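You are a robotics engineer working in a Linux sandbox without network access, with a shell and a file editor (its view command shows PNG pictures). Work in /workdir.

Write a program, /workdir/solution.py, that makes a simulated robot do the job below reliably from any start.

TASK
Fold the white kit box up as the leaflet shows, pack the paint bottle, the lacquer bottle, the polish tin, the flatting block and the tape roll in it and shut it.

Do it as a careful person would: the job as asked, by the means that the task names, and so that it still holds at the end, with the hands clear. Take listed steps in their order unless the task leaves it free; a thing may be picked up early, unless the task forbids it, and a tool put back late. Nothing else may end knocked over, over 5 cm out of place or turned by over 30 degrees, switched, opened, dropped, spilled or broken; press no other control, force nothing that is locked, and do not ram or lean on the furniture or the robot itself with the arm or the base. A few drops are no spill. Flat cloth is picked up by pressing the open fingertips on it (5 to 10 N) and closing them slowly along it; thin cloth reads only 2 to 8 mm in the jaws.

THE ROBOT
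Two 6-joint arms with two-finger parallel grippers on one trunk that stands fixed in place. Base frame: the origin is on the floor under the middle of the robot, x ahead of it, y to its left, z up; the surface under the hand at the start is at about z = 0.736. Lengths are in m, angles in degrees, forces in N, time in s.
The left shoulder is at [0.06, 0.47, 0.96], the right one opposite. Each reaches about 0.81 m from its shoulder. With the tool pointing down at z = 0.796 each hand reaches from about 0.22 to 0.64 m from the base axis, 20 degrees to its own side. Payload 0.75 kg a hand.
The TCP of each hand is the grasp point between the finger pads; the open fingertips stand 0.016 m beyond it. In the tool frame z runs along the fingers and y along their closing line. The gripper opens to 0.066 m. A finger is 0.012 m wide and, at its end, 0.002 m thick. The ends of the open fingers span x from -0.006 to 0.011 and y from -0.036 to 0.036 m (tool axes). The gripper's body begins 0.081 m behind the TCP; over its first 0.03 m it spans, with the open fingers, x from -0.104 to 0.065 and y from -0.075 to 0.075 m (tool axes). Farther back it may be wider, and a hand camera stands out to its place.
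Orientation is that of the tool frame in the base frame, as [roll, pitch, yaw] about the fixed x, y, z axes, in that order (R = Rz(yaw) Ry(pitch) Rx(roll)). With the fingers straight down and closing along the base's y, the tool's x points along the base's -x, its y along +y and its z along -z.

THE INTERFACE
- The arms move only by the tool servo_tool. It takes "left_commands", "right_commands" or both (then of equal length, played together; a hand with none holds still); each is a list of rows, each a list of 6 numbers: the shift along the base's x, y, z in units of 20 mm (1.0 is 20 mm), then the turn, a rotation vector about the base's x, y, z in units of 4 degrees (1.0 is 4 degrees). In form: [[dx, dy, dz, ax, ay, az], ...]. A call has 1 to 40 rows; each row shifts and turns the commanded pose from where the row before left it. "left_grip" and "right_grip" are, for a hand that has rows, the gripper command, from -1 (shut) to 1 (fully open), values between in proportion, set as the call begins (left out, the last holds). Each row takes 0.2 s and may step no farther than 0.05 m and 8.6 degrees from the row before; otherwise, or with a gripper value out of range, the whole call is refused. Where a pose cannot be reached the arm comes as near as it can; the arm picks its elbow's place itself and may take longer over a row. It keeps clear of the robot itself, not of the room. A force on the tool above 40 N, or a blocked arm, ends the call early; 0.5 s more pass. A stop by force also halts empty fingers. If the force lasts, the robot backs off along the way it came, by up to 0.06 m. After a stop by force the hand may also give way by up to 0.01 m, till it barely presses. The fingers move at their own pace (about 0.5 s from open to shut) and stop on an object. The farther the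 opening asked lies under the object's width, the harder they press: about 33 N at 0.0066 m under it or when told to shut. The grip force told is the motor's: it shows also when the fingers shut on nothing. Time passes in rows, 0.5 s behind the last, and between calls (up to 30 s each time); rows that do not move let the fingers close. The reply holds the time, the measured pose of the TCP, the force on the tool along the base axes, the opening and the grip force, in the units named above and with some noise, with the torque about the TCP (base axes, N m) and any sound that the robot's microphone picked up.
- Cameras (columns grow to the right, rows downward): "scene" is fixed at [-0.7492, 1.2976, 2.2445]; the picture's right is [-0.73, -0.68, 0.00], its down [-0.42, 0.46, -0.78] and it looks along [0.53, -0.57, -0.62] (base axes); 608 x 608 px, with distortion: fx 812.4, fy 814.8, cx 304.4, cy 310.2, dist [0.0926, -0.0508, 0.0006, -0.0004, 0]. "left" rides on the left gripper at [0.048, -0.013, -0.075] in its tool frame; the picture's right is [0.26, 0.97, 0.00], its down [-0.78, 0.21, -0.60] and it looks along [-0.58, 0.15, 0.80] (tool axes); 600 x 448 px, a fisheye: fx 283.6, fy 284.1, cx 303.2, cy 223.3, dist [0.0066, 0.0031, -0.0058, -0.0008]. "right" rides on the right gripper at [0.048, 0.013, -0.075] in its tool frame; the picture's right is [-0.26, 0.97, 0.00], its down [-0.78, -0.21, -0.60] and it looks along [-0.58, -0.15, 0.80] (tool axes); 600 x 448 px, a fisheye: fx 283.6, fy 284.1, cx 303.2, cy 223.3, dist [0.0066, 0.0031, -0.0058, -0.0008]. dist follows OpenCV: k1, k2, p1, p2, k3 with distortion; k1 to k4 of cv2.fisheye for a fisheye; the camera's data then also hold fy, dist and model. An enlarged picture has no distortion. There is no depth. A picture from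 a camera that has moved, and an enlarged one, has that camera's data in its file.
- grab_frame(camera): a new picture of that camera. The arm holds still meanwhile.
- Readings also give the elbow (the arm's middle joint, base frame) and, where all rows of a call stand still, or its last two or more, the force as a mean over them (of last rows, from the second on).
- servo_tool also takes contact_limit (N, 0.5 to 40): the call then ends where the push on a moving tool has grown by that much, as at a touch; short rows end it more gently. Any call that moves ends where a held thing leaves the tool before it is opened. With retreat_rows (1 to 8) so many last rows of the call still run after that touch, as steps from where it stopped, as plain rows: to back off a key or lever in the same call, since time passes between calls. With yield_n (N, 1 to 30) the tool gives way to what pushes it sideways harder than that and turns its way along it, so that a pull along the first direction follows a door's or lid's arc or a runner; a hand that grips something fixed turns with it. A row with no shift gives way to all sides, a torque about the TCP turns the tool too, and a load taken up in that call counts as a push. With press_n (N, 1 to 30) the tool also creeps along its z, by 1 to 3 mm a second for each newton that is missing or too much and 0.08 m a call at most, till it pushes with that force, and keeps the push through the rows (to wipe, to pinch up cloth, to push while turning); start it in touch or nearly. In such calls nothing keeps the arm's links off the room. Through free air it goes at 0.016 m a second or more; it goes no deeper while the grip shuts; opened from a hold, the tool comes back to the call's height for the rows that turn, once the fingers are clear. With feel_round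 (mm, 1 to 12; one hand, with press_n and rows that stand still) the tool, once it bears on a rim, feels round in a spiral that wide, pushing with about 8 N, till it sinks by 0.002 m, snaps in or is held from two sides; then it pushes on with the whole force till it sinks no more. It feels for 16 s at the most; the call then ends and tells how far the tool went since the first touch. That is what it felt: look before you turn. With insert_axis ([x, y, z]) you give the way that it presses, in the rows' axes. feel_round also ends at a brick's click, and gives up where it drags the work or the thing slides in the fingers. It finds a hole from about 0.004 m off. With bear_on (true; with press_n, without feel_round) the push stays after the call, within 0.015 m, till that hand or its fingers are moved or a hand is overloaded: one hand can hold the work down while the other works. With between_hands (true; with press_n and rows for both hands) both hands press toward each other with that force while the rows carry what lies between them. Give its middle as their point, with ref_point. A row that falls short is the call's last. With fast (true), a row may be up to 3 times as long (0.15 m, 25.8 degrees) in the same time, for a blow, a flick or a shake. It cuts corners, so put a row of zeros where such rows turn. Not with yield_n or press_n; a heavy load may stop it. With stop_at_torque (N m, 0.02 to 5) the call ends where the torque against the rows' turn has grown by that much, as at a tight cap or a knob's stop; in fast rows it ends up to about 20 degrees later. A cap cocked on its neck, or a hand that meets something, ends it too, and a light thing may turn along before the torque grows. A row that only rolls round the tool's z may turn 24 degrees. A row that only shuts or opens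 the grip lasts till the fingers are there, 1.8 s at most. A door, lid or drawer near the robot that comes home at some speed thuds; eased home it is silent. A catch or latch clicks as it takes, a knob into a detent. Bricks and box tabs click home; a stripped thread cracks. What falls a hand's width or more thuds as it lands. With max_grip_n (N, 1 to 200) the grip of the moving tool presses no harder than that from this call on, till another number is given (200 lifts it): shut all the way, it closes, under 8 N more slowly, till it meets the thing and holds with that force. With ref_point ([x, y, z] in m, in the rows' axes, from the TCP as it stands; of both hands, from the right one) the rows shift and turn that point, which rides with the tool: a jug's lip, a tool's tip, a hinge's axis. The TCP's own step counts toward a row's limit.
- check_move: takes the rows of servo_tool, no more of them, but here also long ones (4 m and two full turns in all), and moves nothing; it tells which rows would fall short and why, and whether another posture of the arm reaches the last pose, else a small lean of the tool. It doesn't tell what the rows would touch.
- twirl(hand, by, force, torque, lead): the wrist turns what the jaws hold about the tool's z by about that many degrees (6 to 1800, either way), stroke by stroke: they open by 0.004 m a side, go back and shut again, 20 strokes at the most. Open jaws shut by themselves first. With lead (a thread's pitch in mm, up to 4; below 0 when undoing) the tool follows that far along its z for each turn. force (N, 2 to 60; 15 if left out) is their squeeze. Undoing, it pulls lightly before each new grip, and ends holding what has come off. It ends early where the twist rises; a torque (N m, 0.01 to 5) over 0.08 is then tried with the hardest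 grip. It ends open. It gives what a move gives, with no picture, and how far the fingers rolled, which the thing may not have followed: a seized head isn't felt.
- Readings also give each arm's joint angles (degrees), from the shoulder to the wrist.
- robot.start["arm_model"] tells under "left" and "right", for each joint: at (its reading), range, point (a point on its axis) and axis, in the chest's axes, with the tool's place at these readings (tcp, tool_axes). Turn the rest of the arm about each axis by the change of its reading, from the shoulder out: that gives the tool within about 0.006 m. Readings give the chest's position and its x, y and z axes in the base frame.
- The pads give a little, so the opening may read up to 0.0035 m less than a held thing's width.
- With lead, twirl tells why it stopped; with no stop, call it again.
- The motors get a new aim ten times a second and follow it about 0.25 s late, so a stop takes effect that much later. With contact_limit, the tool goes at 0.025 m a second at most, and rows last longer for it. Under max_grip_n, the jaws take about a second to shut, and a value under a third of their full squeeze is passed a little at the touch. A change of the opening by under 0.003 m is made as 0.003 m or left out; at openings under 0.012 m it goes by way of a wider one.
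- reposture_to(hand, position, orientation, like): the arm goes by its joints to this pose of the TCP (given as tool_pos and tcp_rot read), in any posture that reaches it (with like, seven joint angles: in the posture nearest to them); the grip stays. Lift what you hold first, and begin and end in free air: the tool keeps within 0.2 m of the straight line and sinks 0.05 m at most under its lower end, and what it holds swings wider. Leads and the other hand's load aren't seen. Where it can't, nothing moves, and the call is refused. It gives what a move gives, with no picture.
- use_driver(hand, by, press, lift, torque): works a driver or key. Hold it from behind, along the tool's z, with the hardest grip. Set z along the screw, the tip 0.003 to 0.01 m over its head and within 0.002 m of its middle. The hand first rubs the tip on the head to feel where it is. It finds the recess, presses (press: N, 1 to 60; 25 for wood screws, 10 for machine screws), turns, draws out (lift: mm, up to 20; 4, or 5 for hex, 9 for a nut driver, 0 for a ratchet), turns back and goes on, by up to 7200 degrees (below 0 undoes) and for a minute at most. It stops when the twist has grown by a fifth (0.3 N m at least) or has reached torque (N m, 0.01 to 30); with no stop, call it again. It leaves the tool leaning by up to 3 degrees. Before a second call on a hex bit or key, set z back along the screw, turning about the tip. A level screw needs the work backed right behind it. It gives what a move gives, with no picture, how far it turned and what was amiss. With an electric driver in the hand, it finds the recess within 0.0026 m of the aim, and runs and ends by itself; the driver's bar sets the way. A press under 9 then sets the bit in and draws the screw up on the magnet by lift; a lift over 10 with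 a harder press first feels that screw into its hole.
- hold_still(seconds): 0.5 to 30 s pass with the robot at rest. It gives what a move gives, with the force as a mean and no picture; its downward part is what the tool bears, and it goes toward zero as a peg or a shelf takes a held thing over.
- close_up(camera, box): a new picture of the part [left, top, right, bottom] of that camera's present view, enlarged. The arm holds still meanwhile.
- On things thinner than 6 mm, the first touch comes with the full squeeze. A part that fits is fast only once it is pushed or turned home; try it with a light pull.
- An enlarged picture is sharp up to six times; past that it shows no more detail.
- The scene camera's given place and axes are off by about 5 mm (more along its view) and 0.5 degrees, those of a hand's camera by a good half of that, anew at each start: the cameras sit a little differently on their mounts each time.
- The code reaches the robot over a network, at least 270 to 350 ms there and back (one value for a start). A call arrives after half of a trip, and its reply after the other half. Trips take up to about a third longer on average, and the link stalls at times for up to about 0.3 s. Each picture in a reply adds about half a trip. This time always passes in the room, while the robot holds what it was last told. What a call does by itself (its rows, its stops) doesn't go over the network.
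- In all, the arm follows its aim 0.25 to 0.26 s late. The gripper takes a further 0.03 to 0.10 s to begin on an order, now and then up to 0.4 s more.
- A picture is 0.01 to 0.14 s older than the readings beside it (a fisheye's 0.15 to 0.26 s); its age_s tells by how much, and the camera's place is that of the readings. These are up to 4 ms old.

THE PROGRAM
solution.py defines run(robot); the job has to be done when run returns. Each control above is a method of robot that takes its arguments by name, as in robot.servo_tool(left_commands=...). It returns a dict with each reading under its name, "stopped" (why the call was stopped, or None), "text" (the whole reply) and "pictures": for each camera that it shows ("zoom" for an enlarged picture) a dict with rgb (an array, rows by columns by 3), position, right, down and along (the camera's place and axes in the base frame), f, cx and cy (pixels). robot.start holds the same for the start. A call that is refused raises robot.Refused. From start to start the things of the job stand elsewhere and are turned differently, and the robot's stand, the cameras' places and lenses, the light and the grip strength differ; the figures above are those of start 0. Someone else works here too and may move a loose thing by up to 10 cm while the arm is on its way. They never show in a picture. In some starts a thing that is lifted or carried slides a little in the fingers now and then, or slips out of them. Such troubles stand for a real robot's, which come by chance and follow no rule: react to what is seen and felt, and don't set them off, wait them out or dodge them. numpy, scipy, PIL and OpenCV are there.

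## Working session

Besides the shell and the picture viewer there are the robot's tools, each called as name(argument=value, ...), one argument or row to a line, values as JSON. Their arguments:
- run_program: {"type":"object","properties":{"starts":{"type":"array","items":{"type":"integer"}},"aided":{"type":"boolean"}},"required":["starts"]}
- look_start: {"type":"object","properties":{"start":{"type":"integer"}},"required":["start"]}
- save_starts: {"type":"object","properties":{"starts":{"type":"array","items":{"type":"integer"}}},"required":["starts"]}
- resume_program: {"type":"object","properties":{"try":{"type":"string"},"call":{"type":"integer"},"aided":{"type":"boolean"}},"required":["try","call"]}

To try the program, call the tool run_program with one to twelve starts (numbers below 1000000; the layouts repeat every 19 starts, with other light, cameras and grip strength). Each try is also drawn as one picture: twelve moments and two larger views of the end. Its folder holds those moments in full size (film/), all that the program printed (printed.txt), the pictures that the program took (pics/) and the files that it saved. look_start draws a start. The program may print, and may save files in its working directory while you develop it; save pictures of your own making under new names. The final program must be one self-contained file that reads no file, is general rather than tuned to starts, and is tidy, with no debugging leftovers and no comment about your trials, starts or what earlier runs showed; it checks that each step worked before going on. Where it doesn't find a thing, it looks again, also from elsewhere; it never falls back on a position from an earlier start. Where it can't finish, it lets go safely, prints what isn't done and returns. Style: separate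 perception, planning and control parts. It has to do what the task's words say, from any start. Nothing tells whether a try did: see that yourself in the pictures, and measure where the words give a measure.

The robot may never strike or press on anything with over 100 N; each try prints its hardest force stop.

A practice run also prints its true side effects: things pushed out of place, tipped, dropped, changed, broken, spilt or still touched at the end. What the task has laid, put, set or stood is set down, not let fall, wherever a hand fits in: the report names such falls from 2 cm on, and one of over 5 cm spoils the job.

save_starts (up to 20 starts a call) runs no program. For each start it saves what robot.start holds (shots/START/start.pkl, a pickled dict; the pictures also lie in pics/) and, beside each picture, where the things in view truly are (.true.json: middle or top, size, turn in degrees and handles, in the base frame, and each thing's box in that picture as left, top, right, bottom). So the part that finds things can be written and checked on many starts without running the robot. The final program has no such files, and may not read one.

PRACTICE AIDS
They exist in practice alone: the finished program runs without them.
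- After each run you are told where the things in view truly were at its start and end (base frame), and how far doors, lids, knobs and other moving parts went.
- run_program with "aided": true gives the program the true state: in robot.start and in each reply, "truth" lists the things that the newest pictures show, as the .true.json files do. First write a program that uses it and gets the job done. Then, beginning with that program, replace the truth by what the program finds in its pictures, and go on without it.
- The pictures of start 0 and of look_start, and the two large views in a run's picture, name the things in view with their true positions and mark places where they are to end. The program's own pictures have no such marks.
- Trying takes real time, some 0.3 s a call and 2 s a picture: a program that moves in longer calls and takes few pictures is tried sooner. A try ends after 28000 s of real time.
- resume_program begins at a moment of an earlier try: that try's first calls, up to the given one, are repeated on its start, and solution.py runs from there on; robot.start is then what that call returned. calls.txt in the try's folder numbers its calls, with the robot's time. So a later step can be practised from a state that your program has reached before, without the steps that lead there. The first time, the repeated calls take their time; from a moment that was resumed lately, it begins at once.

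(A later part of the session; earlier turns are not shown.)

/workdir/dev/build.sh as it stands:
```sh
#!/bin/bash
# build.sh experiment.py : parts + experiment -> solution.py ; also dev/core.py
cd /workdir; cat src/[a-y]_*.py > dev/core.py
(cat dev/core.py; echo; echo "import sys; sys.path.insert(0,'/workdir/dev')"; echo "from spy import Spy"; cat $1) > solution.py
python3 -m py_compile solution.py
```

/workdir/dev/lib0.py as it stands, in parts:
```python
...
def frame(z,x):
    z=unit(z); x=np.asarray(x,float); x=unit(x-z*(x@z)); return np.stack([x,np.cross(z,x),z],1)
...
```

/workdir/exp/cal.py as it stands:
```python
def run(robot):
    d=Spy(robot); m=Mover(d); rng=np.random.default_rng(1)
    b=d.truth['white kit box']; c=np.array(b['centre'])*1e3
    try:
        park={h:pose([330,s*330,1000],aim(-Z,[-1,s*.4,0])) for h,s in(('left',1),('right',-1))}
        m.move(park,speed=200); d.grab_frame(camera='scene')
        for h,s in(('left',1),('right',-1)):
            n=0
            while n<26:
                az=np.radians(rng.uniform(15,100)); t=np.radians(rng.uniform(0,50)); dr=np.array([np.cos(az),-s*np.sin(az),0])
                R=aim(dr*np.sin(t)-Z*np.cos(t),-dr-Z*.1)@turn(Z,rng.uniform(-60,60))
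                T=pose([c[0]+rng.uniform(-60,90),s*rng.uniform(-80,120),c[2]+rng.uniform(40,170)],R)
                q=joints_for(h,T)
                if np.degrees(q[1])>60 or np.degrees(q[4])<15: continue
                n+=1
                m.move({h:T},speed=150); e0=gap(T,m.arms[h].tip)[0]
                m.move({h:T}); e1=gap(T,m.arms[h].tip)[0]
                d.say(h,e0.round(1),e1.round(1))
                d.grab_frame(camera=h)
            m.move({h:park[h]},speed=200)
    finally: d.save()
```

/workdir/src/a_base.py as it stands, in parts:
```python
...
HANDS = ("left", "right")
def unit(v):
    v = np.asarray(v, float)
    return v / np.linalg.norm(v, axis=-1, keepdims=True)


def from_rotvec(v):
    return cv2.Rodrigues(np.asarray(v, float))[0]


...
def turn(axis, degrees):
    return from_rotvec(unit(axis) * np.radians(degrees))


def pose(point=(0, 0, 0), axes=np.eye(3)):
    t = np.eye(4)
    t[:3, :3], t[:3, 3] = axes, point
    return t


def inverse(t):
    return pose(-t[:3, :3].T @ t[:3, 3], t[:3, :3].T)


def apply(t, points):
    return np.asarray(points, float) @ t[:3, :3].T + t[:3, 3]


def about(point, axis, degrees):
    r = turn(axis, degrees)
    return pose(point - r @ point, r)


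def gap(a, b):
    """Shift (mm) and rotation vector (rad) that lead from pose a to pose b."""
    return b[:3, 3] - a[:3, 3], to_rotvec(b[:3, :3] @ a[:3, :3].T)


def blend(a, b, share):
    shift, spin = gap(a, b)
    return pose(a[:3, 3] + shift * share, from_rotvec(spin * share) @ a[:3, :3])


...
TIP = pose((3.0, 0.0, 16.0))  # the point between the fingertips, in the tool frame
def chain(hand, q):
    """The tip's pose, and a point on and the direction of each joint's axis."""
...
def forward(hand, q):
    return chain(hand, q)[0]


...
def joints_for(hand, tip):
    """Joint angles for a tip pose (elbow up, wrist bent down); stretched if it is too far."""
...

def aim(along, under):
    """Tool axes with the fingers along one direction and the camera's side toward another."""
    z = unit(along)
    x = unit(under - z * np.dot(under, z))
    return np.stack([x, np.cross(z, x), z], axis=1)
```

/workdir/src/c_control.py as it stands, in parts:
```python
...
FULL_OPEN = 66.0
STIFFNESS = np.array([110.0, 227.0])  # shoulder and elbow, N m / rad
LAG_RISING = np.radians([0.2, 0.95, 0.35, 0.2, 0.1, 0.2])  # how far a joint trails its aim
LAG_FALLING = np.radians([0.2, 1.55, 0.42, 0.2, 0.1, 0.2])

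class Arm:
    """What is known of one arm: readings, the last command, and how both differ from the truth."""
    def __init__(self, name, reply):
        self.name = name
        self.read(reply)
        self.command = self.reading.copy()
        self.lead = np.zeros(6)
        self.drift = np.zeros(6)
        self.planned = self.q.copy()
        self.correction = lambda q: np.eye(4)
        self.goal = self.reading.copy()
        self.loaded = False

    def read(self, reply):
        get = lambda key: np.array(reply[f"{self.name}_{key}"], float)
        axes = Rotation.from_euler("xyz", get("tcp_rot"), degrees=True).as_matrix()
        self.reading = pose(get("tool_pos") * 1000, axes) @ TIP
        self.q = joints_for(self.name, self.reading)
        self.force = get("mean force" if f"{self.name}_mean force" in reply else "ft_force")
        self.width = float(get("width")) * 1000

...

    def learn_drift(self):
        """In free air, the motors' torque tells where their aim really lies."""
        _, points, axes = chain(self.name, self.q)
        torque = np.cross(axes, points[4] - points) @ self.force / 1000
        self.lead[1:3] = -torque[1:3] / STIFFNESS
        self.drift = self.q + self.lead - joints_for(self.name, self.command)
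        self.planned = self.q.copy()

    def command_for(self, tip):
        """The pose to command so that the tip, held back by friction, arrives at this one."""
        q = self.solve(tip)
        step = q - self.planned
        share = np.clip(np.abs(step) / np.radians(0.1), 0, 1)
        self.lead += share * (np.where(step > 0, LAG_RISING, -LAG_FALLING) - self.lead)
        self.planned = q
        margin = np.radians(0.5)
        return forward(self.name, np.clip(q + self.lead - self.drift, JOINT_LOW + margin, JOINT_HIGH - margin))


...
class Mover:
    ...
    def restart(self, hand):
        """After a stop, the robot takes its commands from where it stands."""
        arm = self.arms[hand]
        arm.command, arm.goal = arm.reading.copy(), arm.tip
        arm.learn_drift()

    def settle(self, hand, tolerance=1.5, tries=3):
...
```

View /tmp/m.png

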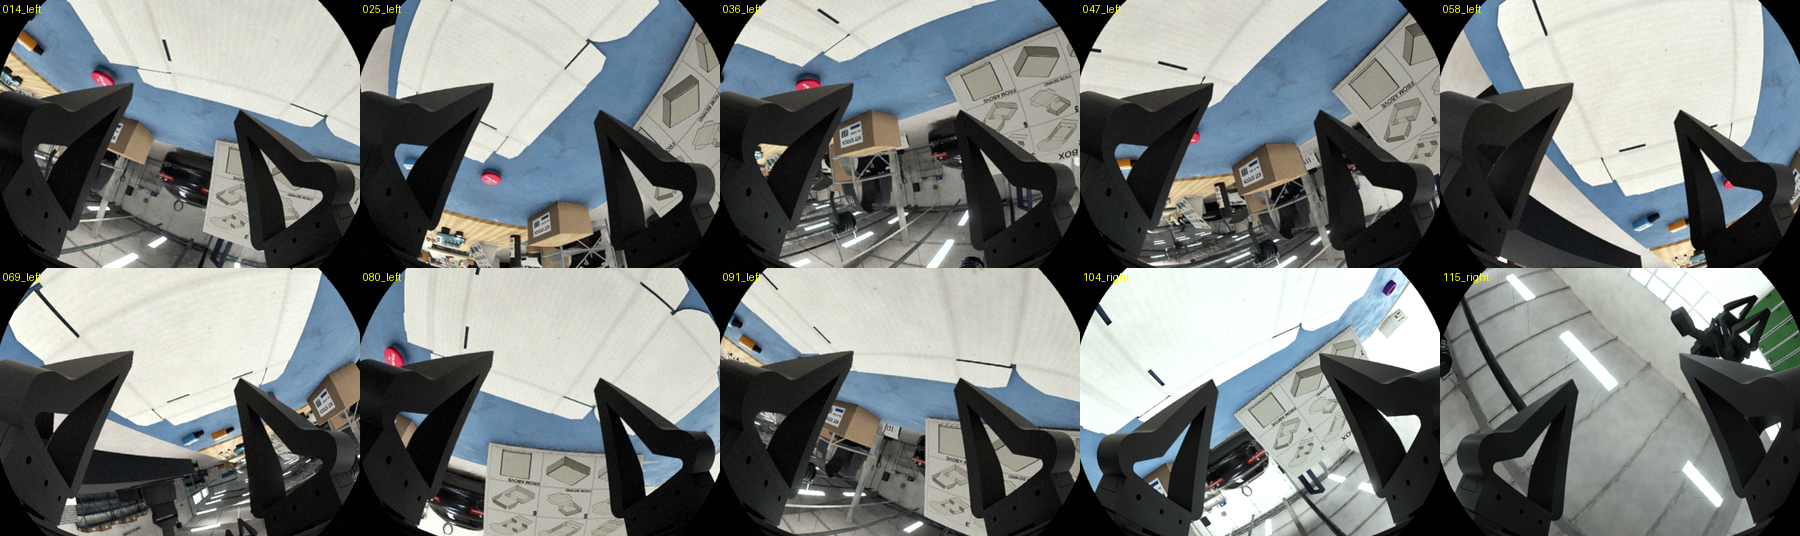

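```bash
cd /workdir; cat > /tmp/a.py <<'EOF'
import pickle,numpy as np
L=pickle.load(open('runs/008_start12/log.pkl','rb'))
for l in L[-10:]:
    if l['call']=='servo_tool': print(l['reply']['right_joint angles'],len(l['kw']['right_commands']),l['reply']['time'])
import sys; sys.path.insert(0,'dev'); from core import *
np.set_printoptions(precision=2,suppress=True,linewidth=200)
L=pickle.load(open('runs/008_start6/log.pkl','rb'))
h='left'; a=Arm(h,L[0]['reply']); C=a.reading@inverse(TIP); t=0; qc0=a.q
for l in L[1:50]:
    if l['call']=='servo_tool' and h+'_commands' in l['kw']:
        for r in l['kw'][h+'_commands']:
            C=pose(C[:3,3]+np.array(r[:3])*20,from_rotvec(np.radians(r[3:])*4)@C[:3,:3])
        a.read(l['reply']); a.command=C@TIP; a.learn_drift(); qc=joints_for(h,a.command)
        s,r=gap(a.command,forward(h,a.q+np.r_[0,a.lead[1:3],0,0,0]))
        print(len(l['kw'][h+'_commands']),round(l['reply']['time']-t,1),np.degrees(qc-qc0).round(1),np.degrees(a.drift),s.round(1),np.degrees(r).round(1),np.degrees(a.lead[1:3])); qc0=qc
    if 'time' in l['reply']: t=l['reply']['time']
EOF
python3 /tmp/a.py
```

```text
[15.2, 18.7, 0.0, 113.1, -25.5, -104.2, 87.0] 20 139.9
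[52.4, 16.4, 0.0, 106.8, -78.0, -2.7, 75.0] 18 143.6
[41.6, 58.9, 0.0, 50.1, -116.3, 104.0, 86.4] 26 150.4
[61.5, 29.0, 0.0, 106.5, -174.8, 74.8, 132.2] 14 153.8
[56.0, 47.5, 0.0, 14.1, -20.2, 96.1, 86.0] 31 159.2
[57.7, 36.9, 0.0, 92.1, -69.3, 66.9, 132.2] 7 161.8
[38.1, 61.0, 0.0, 110.5, -136.6, 105.8, 135.6] 17 166.1
8 2.3 [ 27.1 -38.7  47.1  -0.  -10.3  48.9] [ 0.13 -0.7  -0.67 -1.18  0.86  0.32] [-2.5 -2.9  7.2] [-1.3  0.1 -0. ] [-1.16  0.28]
13 3.9 [-24.   34.6  -8.9 -16.1 -39.5  57. ] [ 0.72  0.47 -0.8  -1.24  2.49  0.75] [-1.6  3.6 -0.9] [0.7 2.2 0.1] [ 1.04 -0.36]
2 1.2 [-0.2 -3.7  0.9  0.6 -1.4 -0.8] [ 0.71  0.44 -1.07 -1.93  2.69  1.75] [-2.   1.4  0.7] [ 0.3  2.2 -0.6] [-1.42  0.24]
13 3.9 [ -10.1   19.2  -18.7   46.2  -18.2 -116.6] [ 0.28 -0.05  1.11 -0.62 -1.01  0.89] [-1.4  3.6 -5.5] [ 0.2  0.4 -0.5] [ 1.08 -0.39]
2 1.4 [ 0.8  0.5 -2.2 -1.7  3.5  1.3] [-0.   -0.06  1.32  0.08 -1.34  0.01] [-3.5  1.9 -5.8] [-0.   0.3 -0.6] [ 1.06 -0.42]
9 3.1 [  2.8  -5.7 -14.  -22.5  43.5  67.4] [ 0.42 -0.05  0.46 -1.5   0.12  0.78] [-2.5  1.7 -2.8] [-0.2  1.4 -0.1] [ 0.99 -0.41]
2 1.3 [-0.4  0.   1.6  1.2 -1.7 -1.2] [ 0.4  -0.01  0.2  -1.53  0.69  1.14] [-3.1  2.5 -2.1] [ 0.2  1.6 -0.3] [0.87 0.37]
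9 3.1 [  7.9   2.4   2.3 -39.5 -15.5  64.7] [ 0.36  0.79 -0.75 -0.82  2.22  0.18] [-3.4  2.4 -4.4] [ 0.7  2.  -0.7] [ 0.95 -0.38]
2 1.2 [-0.8 -3.3  1.7 -0.3 -1.9  0.6] [ 0.51  1.14 -1.42 -0.67  2.8   0.2 ] [-1.7  2.2 -4.7] [ 0.9  2.  -0.9] [-1.7   0.29]
8 3.0 [  3.4  12.6 -25.4  32.2  30.8 -41.4] [ 0.31  0.62 -0.47 -1.5   0.99  0.98] [-3.5  0.2 -4. ] [-0.1  1.8 -0.6] [ 0.93 -0.33]
2 1.2 [-0.6  0.5 -1.   0.4  1.6 -0.4] [ 0.68  0.99 -1.3  -1.43  1.51  0.78] [ 0.1  2.3 -3.2] [-0.   1.8 -0.1] [ 0.84 -0.33]
11 3.6 [-16.4 -27.5  50.2  26.4 -35.3 -90.9] [ 0.26 -0.62  0.95 -0.27 -0.52  0.63] [-0.5  3.5 -0.1] [ 0.   0.1 -0.4] [-1.48  0.34]
2 1.5 [ 0.8  4.1 -3.  -1.6  2.4  0.5] [-0.14 -0.77  1.55  0.11 -1.24  0.15] [-3.5  2.  -1.2] [-0.3 -0.  -0.8] [ 0.91 -0.45]
16 4.5 [ 12.7  16.  -28.2 -28.8  16.  121.1] [ 0.24  1.1  -1.68 -1.34  2.6   0.65] [-3.8  0.7 -2.6] [ 0.8  2.2 -0.3] [ 0.97 -0.39]
2 1.3 [-0.8 -4.4  4.   1.8 -4.  -0.9] [ 0.59  0.97 -1.59 -1.72  2.85  1.18] [-2.3  2.9 -2.5] [ 0.8  2.5 -0.3] [-1.64  0.32]
11 3.6 [ -8.1   5.1   2.6  37.1 -24.6 -86.7] [ 0.34 -0.12  1.27 -1.38 -1.04  1.56] [-2.4  3.  -7.5] [ 0.4  0.9 -0.9] [ 1.06 -0.36]
2 1.3 [ 0.7  1.1 -2.9 -0.7  3.7 -0.4] [ 0.17 -0.38  1.04 -1.52 -0.87  1.68] [-3.5  0.9 -3.6] [ 0.1  0.8 -1.1] [ 0.8  -0.39]
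9 3.1 [ 15.6   3.   -6.3 -32.1  31.1  60.7] [ 0.35 -0.3   0.21 -1.54  0.68  0.86] [-3.7  0.7  1.5] [-0.6  1.4 -0.1] [ 0.62 -0.35]
2 1.2 [-0.6 -2.6  1.6  0.1 -1.8  0.4] [ 0.64  0.84 -0.46 -1.45  1.85  0.76] [-3.8  5.2 -6.2] [0.6 2.5 0.3] [-0.78  0.42]
4 2.2 [ -1.6   4.1  -0.4  -1.1   0.4 -19.9] [ 0.69  0.09  0.49 -1.28  0.36  1.29] [-1.6  4.5 -3.4] [-0.1  1.5 -0.2] [1.05 0.1 ]
2 1.4 [-0.   0.7 -0.9 -0.1  1.3 -0.1] [ 0.62 -0.26  0.6  -1.37 -0.04  1.38] [-1.   2.5 -0.6] [-0.7  1.1 -0.3] [ 0.8  -0.46]
7 2.7 [ -9.7   5.7  -9.3  16.2 -24.6  -3.6] [ 0.48  0.59  0.12 -2.69  0.76  2.43] [ -3.8   3.8 -10.9] [ 0.8  2.2 -0.7] [ 1.22 -0.25]
2 1.2 [ 0.5 -3.3  1.2  0.9 -0.6 -1.1] [ 0.24  0.79 -1.31 -2.78  1.1   2.64] [-2.9 -2.1 -4.2] [ 0.2  1.7 -1. ] [-1.97 -0.23]
8 3.0 [  3.9 -30.4  39.9 -33.2   5.3  52.9] [ 0.39  0.46 -1.6  -1.    2.36  0.68] [-0.4 -1.   4. ] [ 0.2  1.4 -0.5] [-1.75  0.25]
2 1.3 [-0.6  2.8  0.3 -1.4 -1.7  1.6] [ 0.83  0.37 -0.67 -1.27  2.47  0.94] [-1.3  4.6 -0.4] [ 0.7  2.1 -0.2] [1.   0.39]
5 2.3 [ 11.3   7.6  19.1 -63.8 -21.6  75. ] [ 0.51 -0.29 -0.65  4.27  2.28 -3.93] [-3.6  1.2  3.2] [ 0.2  1.6 -1.3] [0.69 0.3 ]
2 1.3 [-0.4  0.7 -0.6 -5.5 -0.   4.9] [ 0.84 -0.27 -0.38  4.99  2.16 -4.48] [-3.2  4.4  1.3] [ 0.5  1.9 -1.2] [ 0.81 -0.03]
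9 3.1 [-17.8  19.3 -54.5  79.3  41.7 -67.3] [ 0.72  0.82 -1.48 -1.35  2.71  0.66] [-0.5  4.5 -0.3] [1.  2.2 0.1] [ 0.7  -0.44]
2 1.4 [ 0.6 -3.6  1.9  5.9 -0.8 -4.7] [ 0.35  1.24 -2.05 -1.53  3.13  1.2 ] [-3.8  2.3 -2.2] [ 1.2  2.4 -0.5] [-1.82  0.23]
11 3.6 [ -3.2  -4.3   5.5  -0.5  -7.2 -66.3] [ 0.6   0.08  0.63 -1.53  0.33  1.17] [-1.5  4.4 -4.5] [ 0.3  1.6 -0.1] [-1.61  0.33]
2 1.3 [ 0.6  3.7 -3.5 -0.   3.   0.1] [ 0.28 -0.13  0.92 -1.4  -0.14  1.15] [-3.6  2.5 -3.6] [-0.   1.3 -0.4] [ 0.99 -0.37]
10 3.4 [  7.2 -13.4  26.7  30.2 -31.4 -65.7] [-0.13 -0.3   0.98 -0.57 -0.37  0.66] [-4.7  1.6 -3.2] [ 0.3  0.5 -0.5] [-1.63  0.37]
2 1.2 [ 0.4  2.2 -0.4 -1.2  0.6  1. ] [-0.1  -0.73  1.38  0.14 -0.92 -0.02] [-3.8  1.6 -0. ] [-0.2 -0.  -0.5] [0.13 0.27]
```

```bash
cd /workdir; cat > /tmp/a.py <<'EOF'
import pickle,numpy as np
import sys; sys.path.insert(0,'dev'); from core import *
from scipy.optimize import least_squares
np.set_printoptions(precision=2,suppress=True,linewidth=200)
def grav(h,q):
    T,o,a=chain(h,q)
    ms=[(0.93,o[1]+0.7*(o[2]-o[1]),2),(0.9,o[2]+.65*(o[4]-o[2]),3),(0.7,o[4]+T[:3,2]*100-T[:3,0]*20,6)]
    return sum(np.cross(a,c-o)@[0,0,-9.81e-3*m]*(np.arange(6)<n) for m,c,n in ms)
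for run in ('008_start6','005_start6','005_start15'):
  L=pickle.load(open(f'runs/{run}/log.pkl','rb'))
  for h in HANDS:
    a=Arm(h,L[0]['reply']); C=a.reading@inverse(TIP); D=[]; C0=C.copy()
    for i,l in enumerate(L):
        if 'cmd' in l: C=pose(l['cmd'][h][0]*1e3,l['cmd'][h][1])
        elif i and not(l['call']=='servo_tool' and h+'_commands' in l['kw']): continue
        elif i:
            for r in l['kw'][h+'_commands']: C=pose(C[:3,3]+np.array(r[:3])*20,from_rotvec(np.radians(r[3:])*4)@C[:3,:3])
        a.read(l['reply']); _,o,ax=chain(h,a.q); tau=np.cross(ax,o[4]-o)@a.force/1e3
        D.append((C,a.q,tau,grav(h,a.q),ax@l['reply'][h+'_moment']))
    def res(x):
        out=[]
        for C,q,tau,g,mom in D:
            qa=q-np.radians(np.r_[0,x[6:11]]*g)-np.radians(np.r_[x[11:14]*tau[:3],x[14:17]*mom[3:]])
            s,r=gap(pose(C[:3,3]+x[:3],C[:3,:3]@from_rotvec(np.radians(x[3:6]))),forward(h,qa)@inverse(TIP))
            out.append(np.r_[s,np.degrees(r)*4])
        return np.ravel(out)
    x=least_squares(res,np.zeros(17)).x; e=res(x).reshape(-1,6)
    print(run,h,'p0',x[:3],'R0',Rotation.from_matrix(C0[:3,:3]@from_rotvec(np.radians(x[3:6]))).as_euler('xyz',degrees=True),'sag',x[6:11],'c',x[11:],'\n    res',e.std(0)/[1,1,1,4,4,4],'diff',np.diff(e,axis=0).std(0)/[1,1,1,4,4,4],'e0',e[0], D[0][3])
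EOF
python3 /tmp/a.py
```

```text
008_start6 left p0 [ 0.06 -0.9  11.38] R0 [-179.45    0.47  179.95] sag [ 0.13  0.12  0.74  0.31 -1.81] c [0.25 0.49 0.25 0.27 0.99 1.23] 
    res [1.12 1.14 1.63 0.2  0.16 0.19] diff [1.36 1.52 2.45 0.31 0.23 0.27] e0 [ 0.92  0.31 -1.24  0.16  0.29  0.25] [ 0.    8.13  3.85 -0.11  0.07  0.  ]
008_start6 right p0 [-0.07 -0.69  7.4 ] R0 [179.6    0.35 180.  ] sag [0.14 0.1  0.7  0.63 0.17] c [0.28 0.46 0.19 0.61 0.9  0.57] 
    res [1.27 1.27 1.69 0.2  0.16 0.18] diff [1.6  1.7  2.58 0.3  0.24 0.26] e0 [ 0.01  0.6   0.15  0.44 -0.05  0.06] [ 0.    5.82  3.86  0.1   0.08 -0.  ]
005_start6 left p0 [ 1.8  -1.09 10.68] R0 [-179.47    0.53 -179.98] sag [0.1  0.18 0.92 0.34 0.28] c [0.39 0.46 0.27 1.24 1.39 3.01] 
    res [1.06 1.09 1.99 0.23 0.17 0.24] diff [1.1  1.37 2.25 0.25 0.22 0.31] e0 [-0.06 -0.3  -0.78 -0.19  0.27  0.06] [ 0.    8.13  3.85 -0.11  0.07  0.  ]
005_start6 right p0 [1.38 0.46 7.1 ] R0 [179.53   0.37 179.92] sag [0.1  0.21 0.9  0.78 0.04] c [0.28 0.46 0.25 2.03 1.02 2.67] 
    res [0.97 1.2  1.85 0.23 0.17 0.2 ] diff [1.1  1.28 2.15 0.25 0.2  0.27] e0 [-0.19  0.82  0.92  0.64 -0.49  0.03] [ 0.    5.82  3.86  0.1   0.08 -0.  ]
005_start15 left p0 [ 1.27 -0.81  9.49] R0 [-179.72    0.36 -179.95] sag [ 0.13  0.11  1.03  0.75 -0.03] c [0.34 0.48 0.31 1.43 1.22 2.23] 
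    res [0.96 1.   1.65 0.23 0.15 0.22] diff [1.13 1.28 1.83 0.24 0.19 0.28] e0 [ 0.   -0.23  1.16 -0.81 -0.75 -0.53] [ 0.    6.99  3.83 -0.09  0.09  0.  ]
005_start15 right p0 [2.3  1.4  8.56] R0 [ 179.71    0.64 -179.94] sag [0.1  0.2  0.84 0.76 1.14] c [0.22 0.44 0.23 1.86 1.1  0.71] 
    res [1.   0.88 1.76 0.22 0.21 0.22] diff [1.26 0.97 2.08 0.27 0.26 0.3 ] e0 [ 0.46  0.13  1.14  0.5  -0.91  0.31] [ 0.    7.06  3.86  0.05  0.12 -0.  ]
```

```bash
cd /workdir; python3 - <<'EOF'
import re
s=open('src/c_control.py').read()
s=s.replace('''STIFFNESS = np.array([110.0, 227.0])  # shoulder and elbow, N m / rad
''','''GIVE = np.radians([0.3, 0.48, 0.25, 0, 0, 0])  # a joint's lag for each N m of its motor
''')
s=s.replace('''        self.command = self.reading.copy()
        self.lead = np.zeros(6)
        self.drift = np.zeros(6)
''','''        self.command = forward(name, self.q - sag(name, self.q))
        self.lead = np.zeros(6)
''')
a=s.index('    def learn_drift'); b=s.index('    def command_for')
s=s[:a]+'''    def learn_drift(self):
        """In free air, the motors' torque tells where their aim really lies."""
        _, points, axes = chain(self.name, self.q)
        lag = -GIVE * (np.cross(axes, points[4] - points) @ self.force) / 1000
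        self.lead[1:3] = lag[1:3]
        self.command = blend(self.command, forward(self.name, self.q + self.lead - sag(self.name, self.q)), 0.3)
        self.planned = self.q.copy()

'''+s[b:]
s=s.replace("np.clip(q + self.lead - self.drift,","np.clip(q + self.lead - sag(self.name, q),")
s=s.replace('''        arm.command, arm.goal = arm.reading.copy(), arm.tip
        arm.learn_drift()
''','''        arm.command, arm.goal, arm.planned = arm.reading.copy(), arm.tip, arm.q.copy()
''')
s=s.replace("[0.2, 0.95, 0.35, 0.2, 0.1, 0.2]","[0.1, 0.95, 0.38, 0.1, 0.1, 0.1]").replace("[0.2, 1.55, 0.42, 0.2, 0.1, 0.2]","[0.1, 1.5, 0.42, 0.1, 0.1, 0.1]")
open('src/c_control.py','w').write(s)
s=open('src/a_base.py').read()
s=s.replace('''def aim(along''','''def gravity_torque(hand, q):
    """The torque of the arm's own weight about each joint, in N m."""
    tip, points, axes = chain(hand, q)
    _, shoulder, elbow, wrist = points[:4]
    links = ((0.93, shoulder + 0.7 * (elbow - shoulder), 2), (0.9, elbow + 0.65 * (wrist - elbow), 3),
             (0.7, wrist + tip[:3, :3] @ (-20, 0, 100), 6))
    return sum(np.cross(axes, middle - points)[:, 2] * -0.00981 * mass * (np.arange(6) < joints)
               for mass, middle, joints in links)


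def sag(hand, q):
    return np.radians([0, 0.12, 0.15, 0.85, 0.65, 0]) * gravity_torque(hand, q)


def aim(along''')
open('src/a_base.py','w').write(s)
EOF
cat > src/b1_box.py <<'EOF'


# ============================================================== box model
# Box frame: x across the base, y from the front wall toward the lid, z up from the card's middle plane.
# A panel is given as it lies in the flat blank; "+" and "-" name the panels at positive and negative x.

CARD = 3.0


def mirrored(half):
    return half + [(-x, y) for x, y in reversed(half)]


def make_panels():
    """name: (parent, a point on the crease, the crease's axis, outline)."""
    panels = {
        "base": (None, None, None, mirrored([(96.5, -86.5), (96.5, 86.5)])),
        "front": ("base", (0, -86.5), -X, mirrored([(98, -137.7), (98, -86.5)])),
        "rim": ("front", (0, -137.7), -X, mirrored([(93.7, -144.5), (94, -137.7)])),
        "inner": ("rim", (0, -144.5), -X, mirrored([(36, -194.5), (37.5, -197.5), (69.5, -197.5), (71, -194.5),
                                                    (90.5, -194.5), (93.7, -144.5)])),
        "back": ("base", (0, 86.5), X, mirrored([(96.5, 86.5), (96.5, 137.4)])),
        "lid": ("back", (0, 137.4), X, mirrored([(92, 137.4), (92, 300.4)])),
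        "flap": ("lid", (0, 300.4), X, mirrored([(86.7, 300.4), (75.5, 342)])),
    }
    for s, sign in ((1, "+"), (-1, "-")):
        outlines = {
            "side": ("base", (96.5, 0), -s * Y, [(96.5, -83.5), (147.3, -83.5), (147.3, 83.5), (96.5, 83.5)]),
            "front ear": ("side" + sign, (0, -83), -X,
                          [(99.8, -144.3), (135.5, -144.3), (145.3, -124.5), (145.3, -83), (99.8, -83)]),
            "back ear": ("side" + sign, (0, 83), X,
                         [(99.8, 83), (145.5, 83), (145.5, 121), (135.5, 140.3), (99.8, 140.3)]),
            "wing": ("lid", (92, 0), -s * Y, [(92, 143.3), (100, 144), (108, 149), (117, 159), (126, 173),
                                              (134.5, 190), (134.5, 277), (92, 293)]),
        }
        for name, (parent, point, axis, outline) in outlines.items():
            panels[name + sign] = (parent, (s * point[0], point[1]), axis, [(s * x, y) for x, y in outline][::s])
    return {n: (parent, None if p is None else np.r_[p, 0.0], axis, np.array(outline, float))
            for n, (parent, p, axis, outline) in panels.items()}


PANELS = make_panels()


def panel_poses(place, folds):
    """For each panel, the transform from the flat blank to the base frame."""
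    poses = {}
    for name, (parent, point, axis, _) in PANELS.items():
        poses[name] = place if parent is None else poses[parent] @ about(point, axis, folds.get(name, 0.0))
    return poses


def inside(outline, points):
    """Which of the points lie within the polygon."""
    a, b = outline, np.roll(outline, -1, axis=0)
    x, y = points[:, :1], points[:, 1:2]
    crossing = a[:, 0] + (y - a[:, 1]) * (b[:, 0] - a[:, 0]) / (b[:, 1] - a[:, 1] + 1e-9)
    return (((a[:, 1] > y) != (b[:, 1] > y)) & (x < crossing)).sum(axis=1) % 2 == 1


def make_edges(spacing=3.0):
    """For each panel, points along its cut edges and the outward normals there."""
    edges = {}
    for name, (_, _, _, outline) in PANELS.items():
        points, normals = [], []
        for a, b in zip(outline, np.roll(outline, -1, axis=0)):
            count = int(np.linalg.norm(b - a) / spacing)
            for share in (np.arange(count) + 0.5) / count if count > 1 else []:
                points.append(np.r_[a + (b - a) * share, 0])
                normals.append(np.cross(unit(np.r_[b - a, 0]), Z))
        points, normals = np.array(points), np.array(normals)
        free = ~np.any([inside(p[3], points + normals * 0.8) for p in PANELS.values()], axis=0)
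        edges[name] = points[free], normals[free]
    slots = np.array([(s * x, y, 0) for s in (1, -1) for x in np.arange(38, 70, spacing) for y in (-83.3, -79.0)])
    edges["base"] = slots, np.outer(np.where(slots[:, 1] < -81, 1, -1), Y)
    return edges


EDGES = make_edges()
EOF
cat > src/b2_see.py <<'EOF'


# ============================================================== perception

class View:
    """A picture and the model of the camera that took it."""

    def __init__(self, picture):
        self.rgb = np.asarray(picture["rgb"], np.float32)
        u, _, vt = np.linalg.svd(np.stack([picture[k] for k in ("right", "down", "along")], axis=1))
        self.place = pose(np.array(picture["position"]) * 1000, u @ vt)
        self.focal = np.array([picture["f"], picture.get("fy", picture["f"])])
        self.middle = np.array([picture["cx"], picture["cy"]])
        self.model = picture.get("model")
        self.dist = np.array(picture.get("dist", np.zeros(5)), float)

    def project(self, points, place=None):
        p = apply(inverse(self.place if place is None else place), points)
        k = self.dist
        if self.model == "fisheye":
            r = np.linalg.norm(p[..., :2], axis=-1, keepdims=True) + 1e-9
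            t = np.arctan2(r, p[..., 2:])
            t2 = np.minimum(t * t, 1.7)
            flat = p[..., :2] / r * t * (1 + t2 * (k[0] + t2 * (k[1] + t2 * (k[2] + t2 * k[3]))))
        else:
            flat = p[..., :2] / np.maximum(p[..., 2:], 1e-3)
            x, y = flat[..., 0], flat[..., 1]
            r2 = np.minimum(x * x + y * y, 1.0)
            skew = np.stack([2 * k[2] * x * y + k[3] * (r2 + 2 * x * x), k[2] * (r2 + 2 * y * y) + 2 * k[3] * x * y], -1)
            flat = flat * (1 + r2 * (k[0] + r2 * (k[1] + r2 * k[4])))[..., None] + skew
        return flat * self.focal + self.middle

    def rays(self, pixels):
        """Unit directions of these pixels in the base frame."""
        matrix = np.array([[self.focal[0], 0, self.middle[0]], [0, self.focal[1], self.middle[1]], [0, 0, 1]])
        undistort = cv2.fisheye.undistortPoints if self.model == "fisheye" else cv2.undistortPoints
        flat = undistort(np.asarray(pixels, float).reshape(-1, 1, 2), matrix, self.dist)[:, 0]
        return unit(np.c_[flat, np.ones(len(flat))]) @ self.place[:3, :3].T

    def shows(self, pixels, margin=2):
        rows, columns = self.rgb.shape[:2]
        ok = np.all((pixels > margin) & (pixels < (columns - 1 - margin, rows - 1 - margin)), axis=-1)
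        if self.model == "fisheye":
            ok &= np.linalg.norm(pixels - self.middle, axis=-1) < 300 - margin
        return ok

    def sample(self, pixels, image=None):
        grid = np.asarray(pixels, np.float32)
        return cv2.remap(self.rgb if image is None else image, grid[..., 0], grid[..., 1], cv2.INTER_LINEAR)
EOF
cat > dev/calfit.py <<'EOF'
import pickle,sys; sys.path.insert(0,'dev'); from core import *
from scipy.optimize import least_squares
np.set_printoptions(precision=2,suppress=True,linewidth=200)
def truebox(L):
    tr={}
    for l in L:
        for t in l['reply'].get('truth',[]): tr[t['name']]=t
    b=tr['white kit box']; c=np.array(b['centre'])*1e3
    mod={'':(0,0),' back wall':(0,112.2),' front wall':(0,-112.4),' inner wall':(0,-169.6),' lid':(0,219.2),' lid flap':(0,321.6),' left side':(-122.2,0),' right side':(122.2,0),' left lid wing':(-111.9,222.3),' right lid wing':(111.9,222.3),' left front ear':(-122,-112.5),' right front ear':(122,-112.5)}
    ks=[k for k in mod if 'white kit box'+k in tr]
    f=lambda x:pose([x[0],x[1],c[2]],turn(Z,x[2]))
    x=least_squares(lambda x:np.ravel([apply(f(x),np.r_[mod[k],0])[:2]-np.array(tr['white kit box'+k]['centre'][:2])*1e3 for k in ks]),[c[0],c[1],b['yaw']]).x
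    return f(x)
P=np.vstack([e[0] for e in EDGES.values()])+Z*1.5; N=np.vstack([e[1] for e in EDGES.values()])
def se(x): return pose(x[:3],from_rotvec(np.radians(x[3:6])))
def fit(v,B,tip,x0):
    mount=inverse(tip)@v.place; Pw=apply(B,P); Nw=N@B[:3,:3].T
    W=v.rgb.min(2); W=cv2.GaussianBlur(W,(0,0),.6); x=x0.copy(); white=np.percentile(W,92)
    for R in (40,25,15,8,4,3):
        C=tip@se(x)@mount; px=v.project(Pw,C); t=unit(v.project(Pw+np.cross(Z,Nw)*.5,C)-px); n=np.c_[t[:,1],-t[:,0]]
        n*=np.sign(((v.project(Pw+Nw*.5,C)-px)*n).sum(1))[:,None]
        s=np.arange(-R-1,R+1.1,.5); pts=px[:,None]+n[:,None]*s[None,:,None]; pr=v.sample(pts,W)
        g=(pr[:,:-4]-pr[:,4:])*v.shows(pts[:,2:-2],4)
        out=v.sample(pts[:,2:-2]+n[:,None]*7); g=g*(out.max(2)>.4*white)*(pr[:,:-4]>.65*white)
        k=(g*np.exp(-.3*(s[2:-2]/R)**2)).argmax(1); i=np.arange(len(k)); ok=(g[i,k]>.2*white)&(k>0)&(k<g.shape[1]-1)
        k=np.clip(k,1,g.shape[1]-2); sub=.5*(g[i,k-1]-g[i,k+1])/np.minimum(g[i,k-1]-2*g[i,k]+g[i,k+1],-1e-3)
        m=px+n*(s[2:-2][k]+np.clip(sub,-1,1)*.5)[:,None]
        f=lambda x:np.r_[((v.project(Pw[ok],tip@se(x)@mount)-m[ok])*n[ok]).sum(1),(x-x0)/[10,10,10,5,5,5]*R/8]
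        o=least_squares(f,x,loss='cauchy',f_scale=R/6); x=o.x
    e=f(x)[:-6]; cov=np.linalg.inv(o.jac.T@o.jac)
    return x,(np.abs(e)<1).sum(),ok.sum(),np.median(np.abs(e)),np.sqrt(np.diag(cov)),v.project(Pw,tip@se(x)@mount)
if __name__=='__main__':
  for run in sys.argv[1:]:
    L=pickle.load(open(f'runs/{run}/log.pkl','rb')); B=truebox(L); out=[]; ims=[]
    for h in HANDS:
        xs=[np.zeros(6)]
        for l in L:
            if l['pics'] and h in l['pics']:
                a=Arm(h,l['last']); v=View(l['pics'][h]); x,n,n0,e,sd,px=fit(v,B,a.reading,np.median(xs,0))
                if n>.7*n0 and n>100: xs.append(x); out.append((h,a.q,x,sd,a.force))
                if len(sys.argv)==2 and h=='left': print(h[0],np.degrees(a.q).round(),x,n,n0,round(e,2),sd[:3])
                im=v.rgb[...,::-1].astype('u1').copy()
                for p in px: cv2.circle(im,(int(p[0]*8),int(p[1]*8)),6,(0,0,255),-1,cv2.LINE_AA,3)
                ims.append(im)
    pickle.dump(out,open(f'/tmp/cal_{run}.pkl','wb'))
    cv2.imwrite('/tmp/m.png',np.hstack(ims[1:30:14]))
EOF
dev/build.sh exp/cal.py; python3 dev/calfit.py 008_start6
```

```text
Traceback (most recent call last):
  File "/workdir/dev/calfit.py", line 14, in <module>
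    P=np.vstack([e[0] for e in EDGES.values()])+Z*1.5; N=np.vstack([e[1] for e in EDGES.values()])
                               ^^^^^
NameError: name 'EDGES' is not defined
```

View /tmp/m.png

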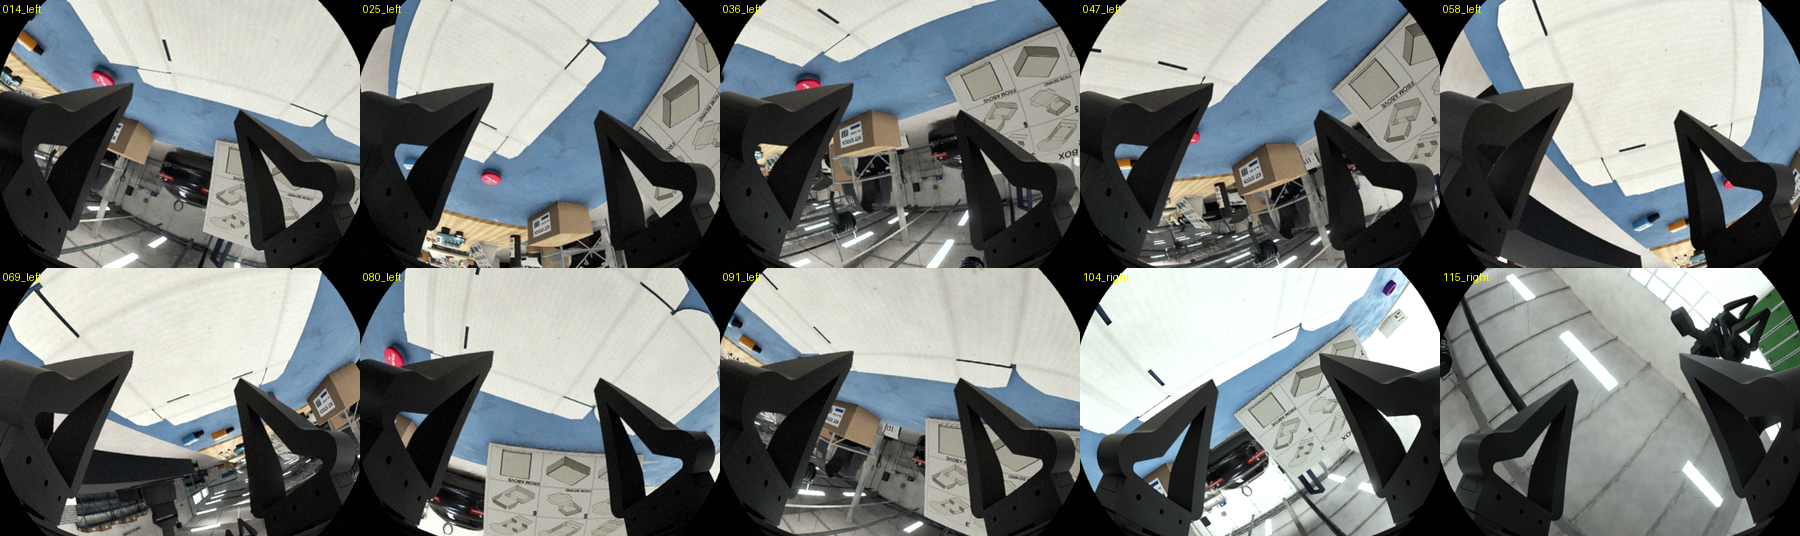

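```bash
cd /workdir; sed -i 's/\[a-y\]_\*/[a-y]*/' dev/build.sh; dev/build.sh exp/cal.py; python3 dev/calfit.py 008_start6
```

```text
l [-54.  28.  62.  -0.  91. -54.] [ 4.29 -5.35 -4.54 -1.95 -3.49  3.23] 512 523 0.2 [0.71 0.54 0.27]
l [-51.  22. 100. -18.  42.  53.] [ 2.42 -2.77 -2.43 -1.96  1.84  5.85] 412 416 0.2 [0.25 0.36 0.31]
l [-61.  39.  82.  29.  24. -65.] [ 10.8  -13.83  -6.38   0.32  -1.25   6.52] 290 299 0.15 [0.42 0.62 0.45]
l [-58.  33.  68.   6.  67.   3.] [-0.08 -3.93 -5.77 -3.58 -0.46  4.62] 371 381 0.15 [0.51 1.05 0.25]
l [-51.  36.  70. -33.  52.  67.] [ 5.29 -4.82  2.85 -1.52  2.76  5.3 ] 323 337 0.12 [0.48 0.94 0.37]
l [-48.  47.  45.  -1.  83.  26.] [ 0.7  -2.25 -5.13 -3.9   1.25  3.6 ] 339 346 0.15 [0.49 0.77 0.39]
l [-64.  21.  95.  25.  48. -65.] [  6.17 -11.29  -8.5   -0.4   -2.92   5.78] 402 417 0.15 [0.57 0.69 0.22]
l [-51.  37.  67.  -3.  64.  56.] [ 0.12  0.33 -4.28 -2.39  2.58  4.89] 407 419 0.21 [0.37 0.48 0.18]
l [-59.  40.  70.  33.  39. -30.] [ -0.22 -12.36  -8.15  -1.12  -1.99   6.05] 208 210 0.11 [0.6  1.29 2.33]
l [-44.  43.  63.   1.  71.  30.] [ 0.67 -1.55 -6.4  -3.63  1.34  4.36] 362 368 0.19 [0.32 0.51 0.33]
l [-46.  45.  63.  -0.  71.  10.] [ 1.52 -2.98 -5.9  -3.88  0.24  4.26] 276 284 0.22 [0.38 0.69 0.21]
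l [-55.  51.  53.  16.  47.   7.] [-1.8  -6.46 -4.97 -2.04 -0.89  5.74] 129 132 0.09 [0.47 1.09 1.79]
l [-51.  20.  93. -17.  52.  60.] [ 2.54 -0.6  -1.86 -1.86  2.46  5.34] 409 418 0.17 [0.38 0.48 0.32]
l [-40.  28. 113. -80.  30. 134.] [  5.21 -11.44  -0.37   1.4    2.08   6.15] 352 369 0.19 [0.23 0.27 0.26]
l [-58.  48.  58.  -2.  72.  68.] [ 1.19  3.32 -4.67 -1.85  3.41  4.39] 374 382 0.21 [0.25 0.37 0.2 ]
l [-61.  43.  64.  -2.  64.   2.] [ 1.37 -3.45 -3.6  -3.55 -0.28  4.76] 305 312 0.13 [0.35 0.57 0.38]
l [-53.  32.  90.  28.  33. -64.] [  8.11 -12.94  -8.4   -0.05  -1.78   6.2 ] 317 321 0.22 [0.57 0.52 0.28]
l [-46.  34.  93. -39.  35. 109.] [ 1.17 -4.38 -0.5   0.36  2.26  6.09] 356 371 0.16 [0.22 0.41 0.16]
l [-58.  42.  58.  -9.  71.  15.] [ 1.74 -2.23 -1.77 -3.7   0.7   4.36] 321 331 0.13 [0.45 0.6  0.34]
l [-51.  39.  72.  -3.  64.  10.] [ 1.61 -3.13 -4.39 -3.7   0.16  4.67] 339 352 0.18 [0.44 0.51 0.2 ]
l [-59.  45.  56.   6.  70. -62.] [ 7.61 -6.61 -5.12 -1.24 -3.53  4.52] 276 283 0.15 [0.44 0.34 0.21]
l [-37.  34.  76. -41.  57. 115.] [ 3.85 -4.7   2.16  1.21  3.13  5.08] 362 375 0.11 [0.42 0.69 0.27]
l [-53.  46.  69. -13.  42. -22.] [ 9.26 -6.08 -2.19 -2.19 -1.19  5.89] 289 301 0.2 [0.27 0.37 0.23]
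l [-52.  44.  50.   7.  68. -55.] [ 7.83 -7.08 -6.04 -1.46 -2.93  4.61] 327 332 0.19 [1.09 0.66 0.32]
l [-53.  24.  91. -17.  32.  30.] [ 2.78 -7.96 -1.78 -1.85  0.62  6.27] 362 371 0.12 [0.45 0.72 0.3 ]
l [-61.  27. 112. 101.  22. -91.] [ -1.98 -17.62  -8.8    1.4   -1.48   6.5 ] 247 252 0.15 [0.91 1.08 0.45]
l [-45.  24. 106.  -2.  25. -54.] [11.45 -6.92 -4.95 -0.36 -1.19  6.54] 264 267 0.2 [0.85 0.54 0.24]
```

```bash
cd /workdir; python3 dev/calfit.py 008_start6 008_start12; cat > dev/calmodel.py <<'EOF'
import pickle,sys; sys.path.insert(0,'dev'); from calfit import *
for run in ('008_start6','008_start12'):
  D=pickle.load(open(f'/tmp/cal_{run}.pkl','rb'))
  for h in HANDS:
    d=[r for r in D if r[0]==h]
    if len(d)<15: continue
    G=[gravity_torque(h,r[1]) for r in d]
    for use in ('off mount','off mount grav','off mount gain','off mount grav back','off mount grav back gain','off mount grav back base'):
        mask=np.concatenate([[k in use]*6 for k in('off','mount','grav','back','gain','base')])
        def res(p):
            x=np.zeros(36); x[mask]=p; o=[]
            for (_,q,e,sd,F),g in zip(d,G):
                T=se(x[30:])@forward(h,q+np.radians(x[:6]+x[12:18]*g+x[18:24]*np.tanh(g/.05)+x[24:30]*(q-d[0][1])))@se(x[6:12])
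                s,r=gap(forward(h,q)@se(e),T); o.append(np.r_[s,np.degrees(r)*4])
            return np.r_[np.ravel(o),p*.1]
        p=least_squares(res,np.zeros(mask.sum())).x; e=res(p)[:-len(p)].reshape(-1,6)
        print(run,h,use,'res',e.std(0)/[1,1,1,4,4,4])
        if use in('off mount grav back','off mount grav'): print('    ',*p.reshape(-1,6))
EOF
python3 dev/calmodel.py
```

```text
008_start6 left off mount res [0.89 0.54 0.68 0.14 0.2  0.11]
008_start6 left off mount grav res [0.88 0.51 0.7  0.14 0.2  0.1 ]
     [-1.69  0.55 -0.26  3.85 -0.82  0.75] [ 5.77 -0.47 -7.55 -0.38  0.23  0.77] [ 0.    0.01 -0.05 -0.18  0.01  1.83]
008_start6 left off mount gain res [0.81 0.55 0.67 0.14 0.2  0.12]
008_start6 left off mount grav back res [0.86 0.52 0.71 0.14 0.2  0.1 ]
     [-1.69  0.26 -0.12  3.85 -0.82  0.75] [ 5.84 -0.41 -7.51 -0.39  0.24  0.77] [-0.    0.01 -0.05  0.22 -0.05  1.15] [ 0.    0.26 -0.12 -0.1   0.02  0.03]
008_start6 left off mount grav back gain res [0.73 0.58 0.61 0.14 0.19 0.1 ]
008_start6 left off mount grav back base res [0.5  0.29 0.42 0.09 0.11 0.09]
008_start6 right off mount res [0.71 0.86 0.86 0.2  0.2  0.25]
008_start6 right off mount grav res [0.72 0.87 0.83 0.2  0.2  0.24]
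     [ 1.07  0.27 -0.47 -2.92 -0.56  0.14] [-1.11  1.85  1.91 -0.31  0.07  0.04] [ 0.   -0.01  0.1   0.    0.01  1.93]
008_start6 right off mount gain res [0.76 0.79 0.85 0.2  0.21 0.25]
008_start6 right off mount grav back res [0.73 0.86 0.83 0.2  0.2  0.24]
     [ 1.08  0.13 -0.25 -2.92 -0.54  0.14] [-1.12  1.82  1.93 -0.31  0.07  0.05] [-0.   -0.01  0.1  -0.09  0.13 -1.43] [ 0.    0.13 -0.25  0.02 -0.05  0.22]
008_start6 right off mount grav back gain res [0.75 0.84 0.8  0.2  0.21 0.23]
008_start6 right off mount grav back base res [0.55 0.69 0.83 0.18 0.21 0.24]
008_start12 left off mount res [0.71 0.79 0.59 0.17 0.24 0.1 ]
008_start12 left off mount grav res [0.68 0.79 0.58 0.17 0.24 0.1 ]
     [-1.51  0.31 -0.65  3.14 -1.4   1.57] [-2.35 -0.88  0.74 -0.28  0.24  1.61] [ 0.   -0.    0.19  0.01  0.03 -0.26]
008_start12 left off mount gain res [0.62 0.72 0.62 0.2  0.21 0.1 ]
008_start12 left off mount grav back res [0.65 0.82 0.59 0.18 0.21 0.1 ]
     [-1.53  0.16 -0.28  3.14 -1.49  1.56] [-2.33 -0.73  0.65 -0.3   0.23  1.6 ] [-0.   -0.    0.16  0.43 -0.45 -3.76] [ 0.    0.16 -0.28 -0.1   0.26  0.19]
008_start12 left off mount grav back gain res [0.59 0.76 0.6  0.2  0.2  0.09]
008_start12 left off mount grav back base res [0.3  0.31 0.29 0.05 0.1  0.07]
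numpy/_core/fromnumeric.py:3860: RuntimeWarning: Mean of empty slice.
  return _methods._mean(a, axis=axis, dtype=dtype,
numpy/_core/_methods.py:144: RuntimeWarning: invalid value encountered in scalar divide
  ret = ret.dtype.type(ret / rcount)
```

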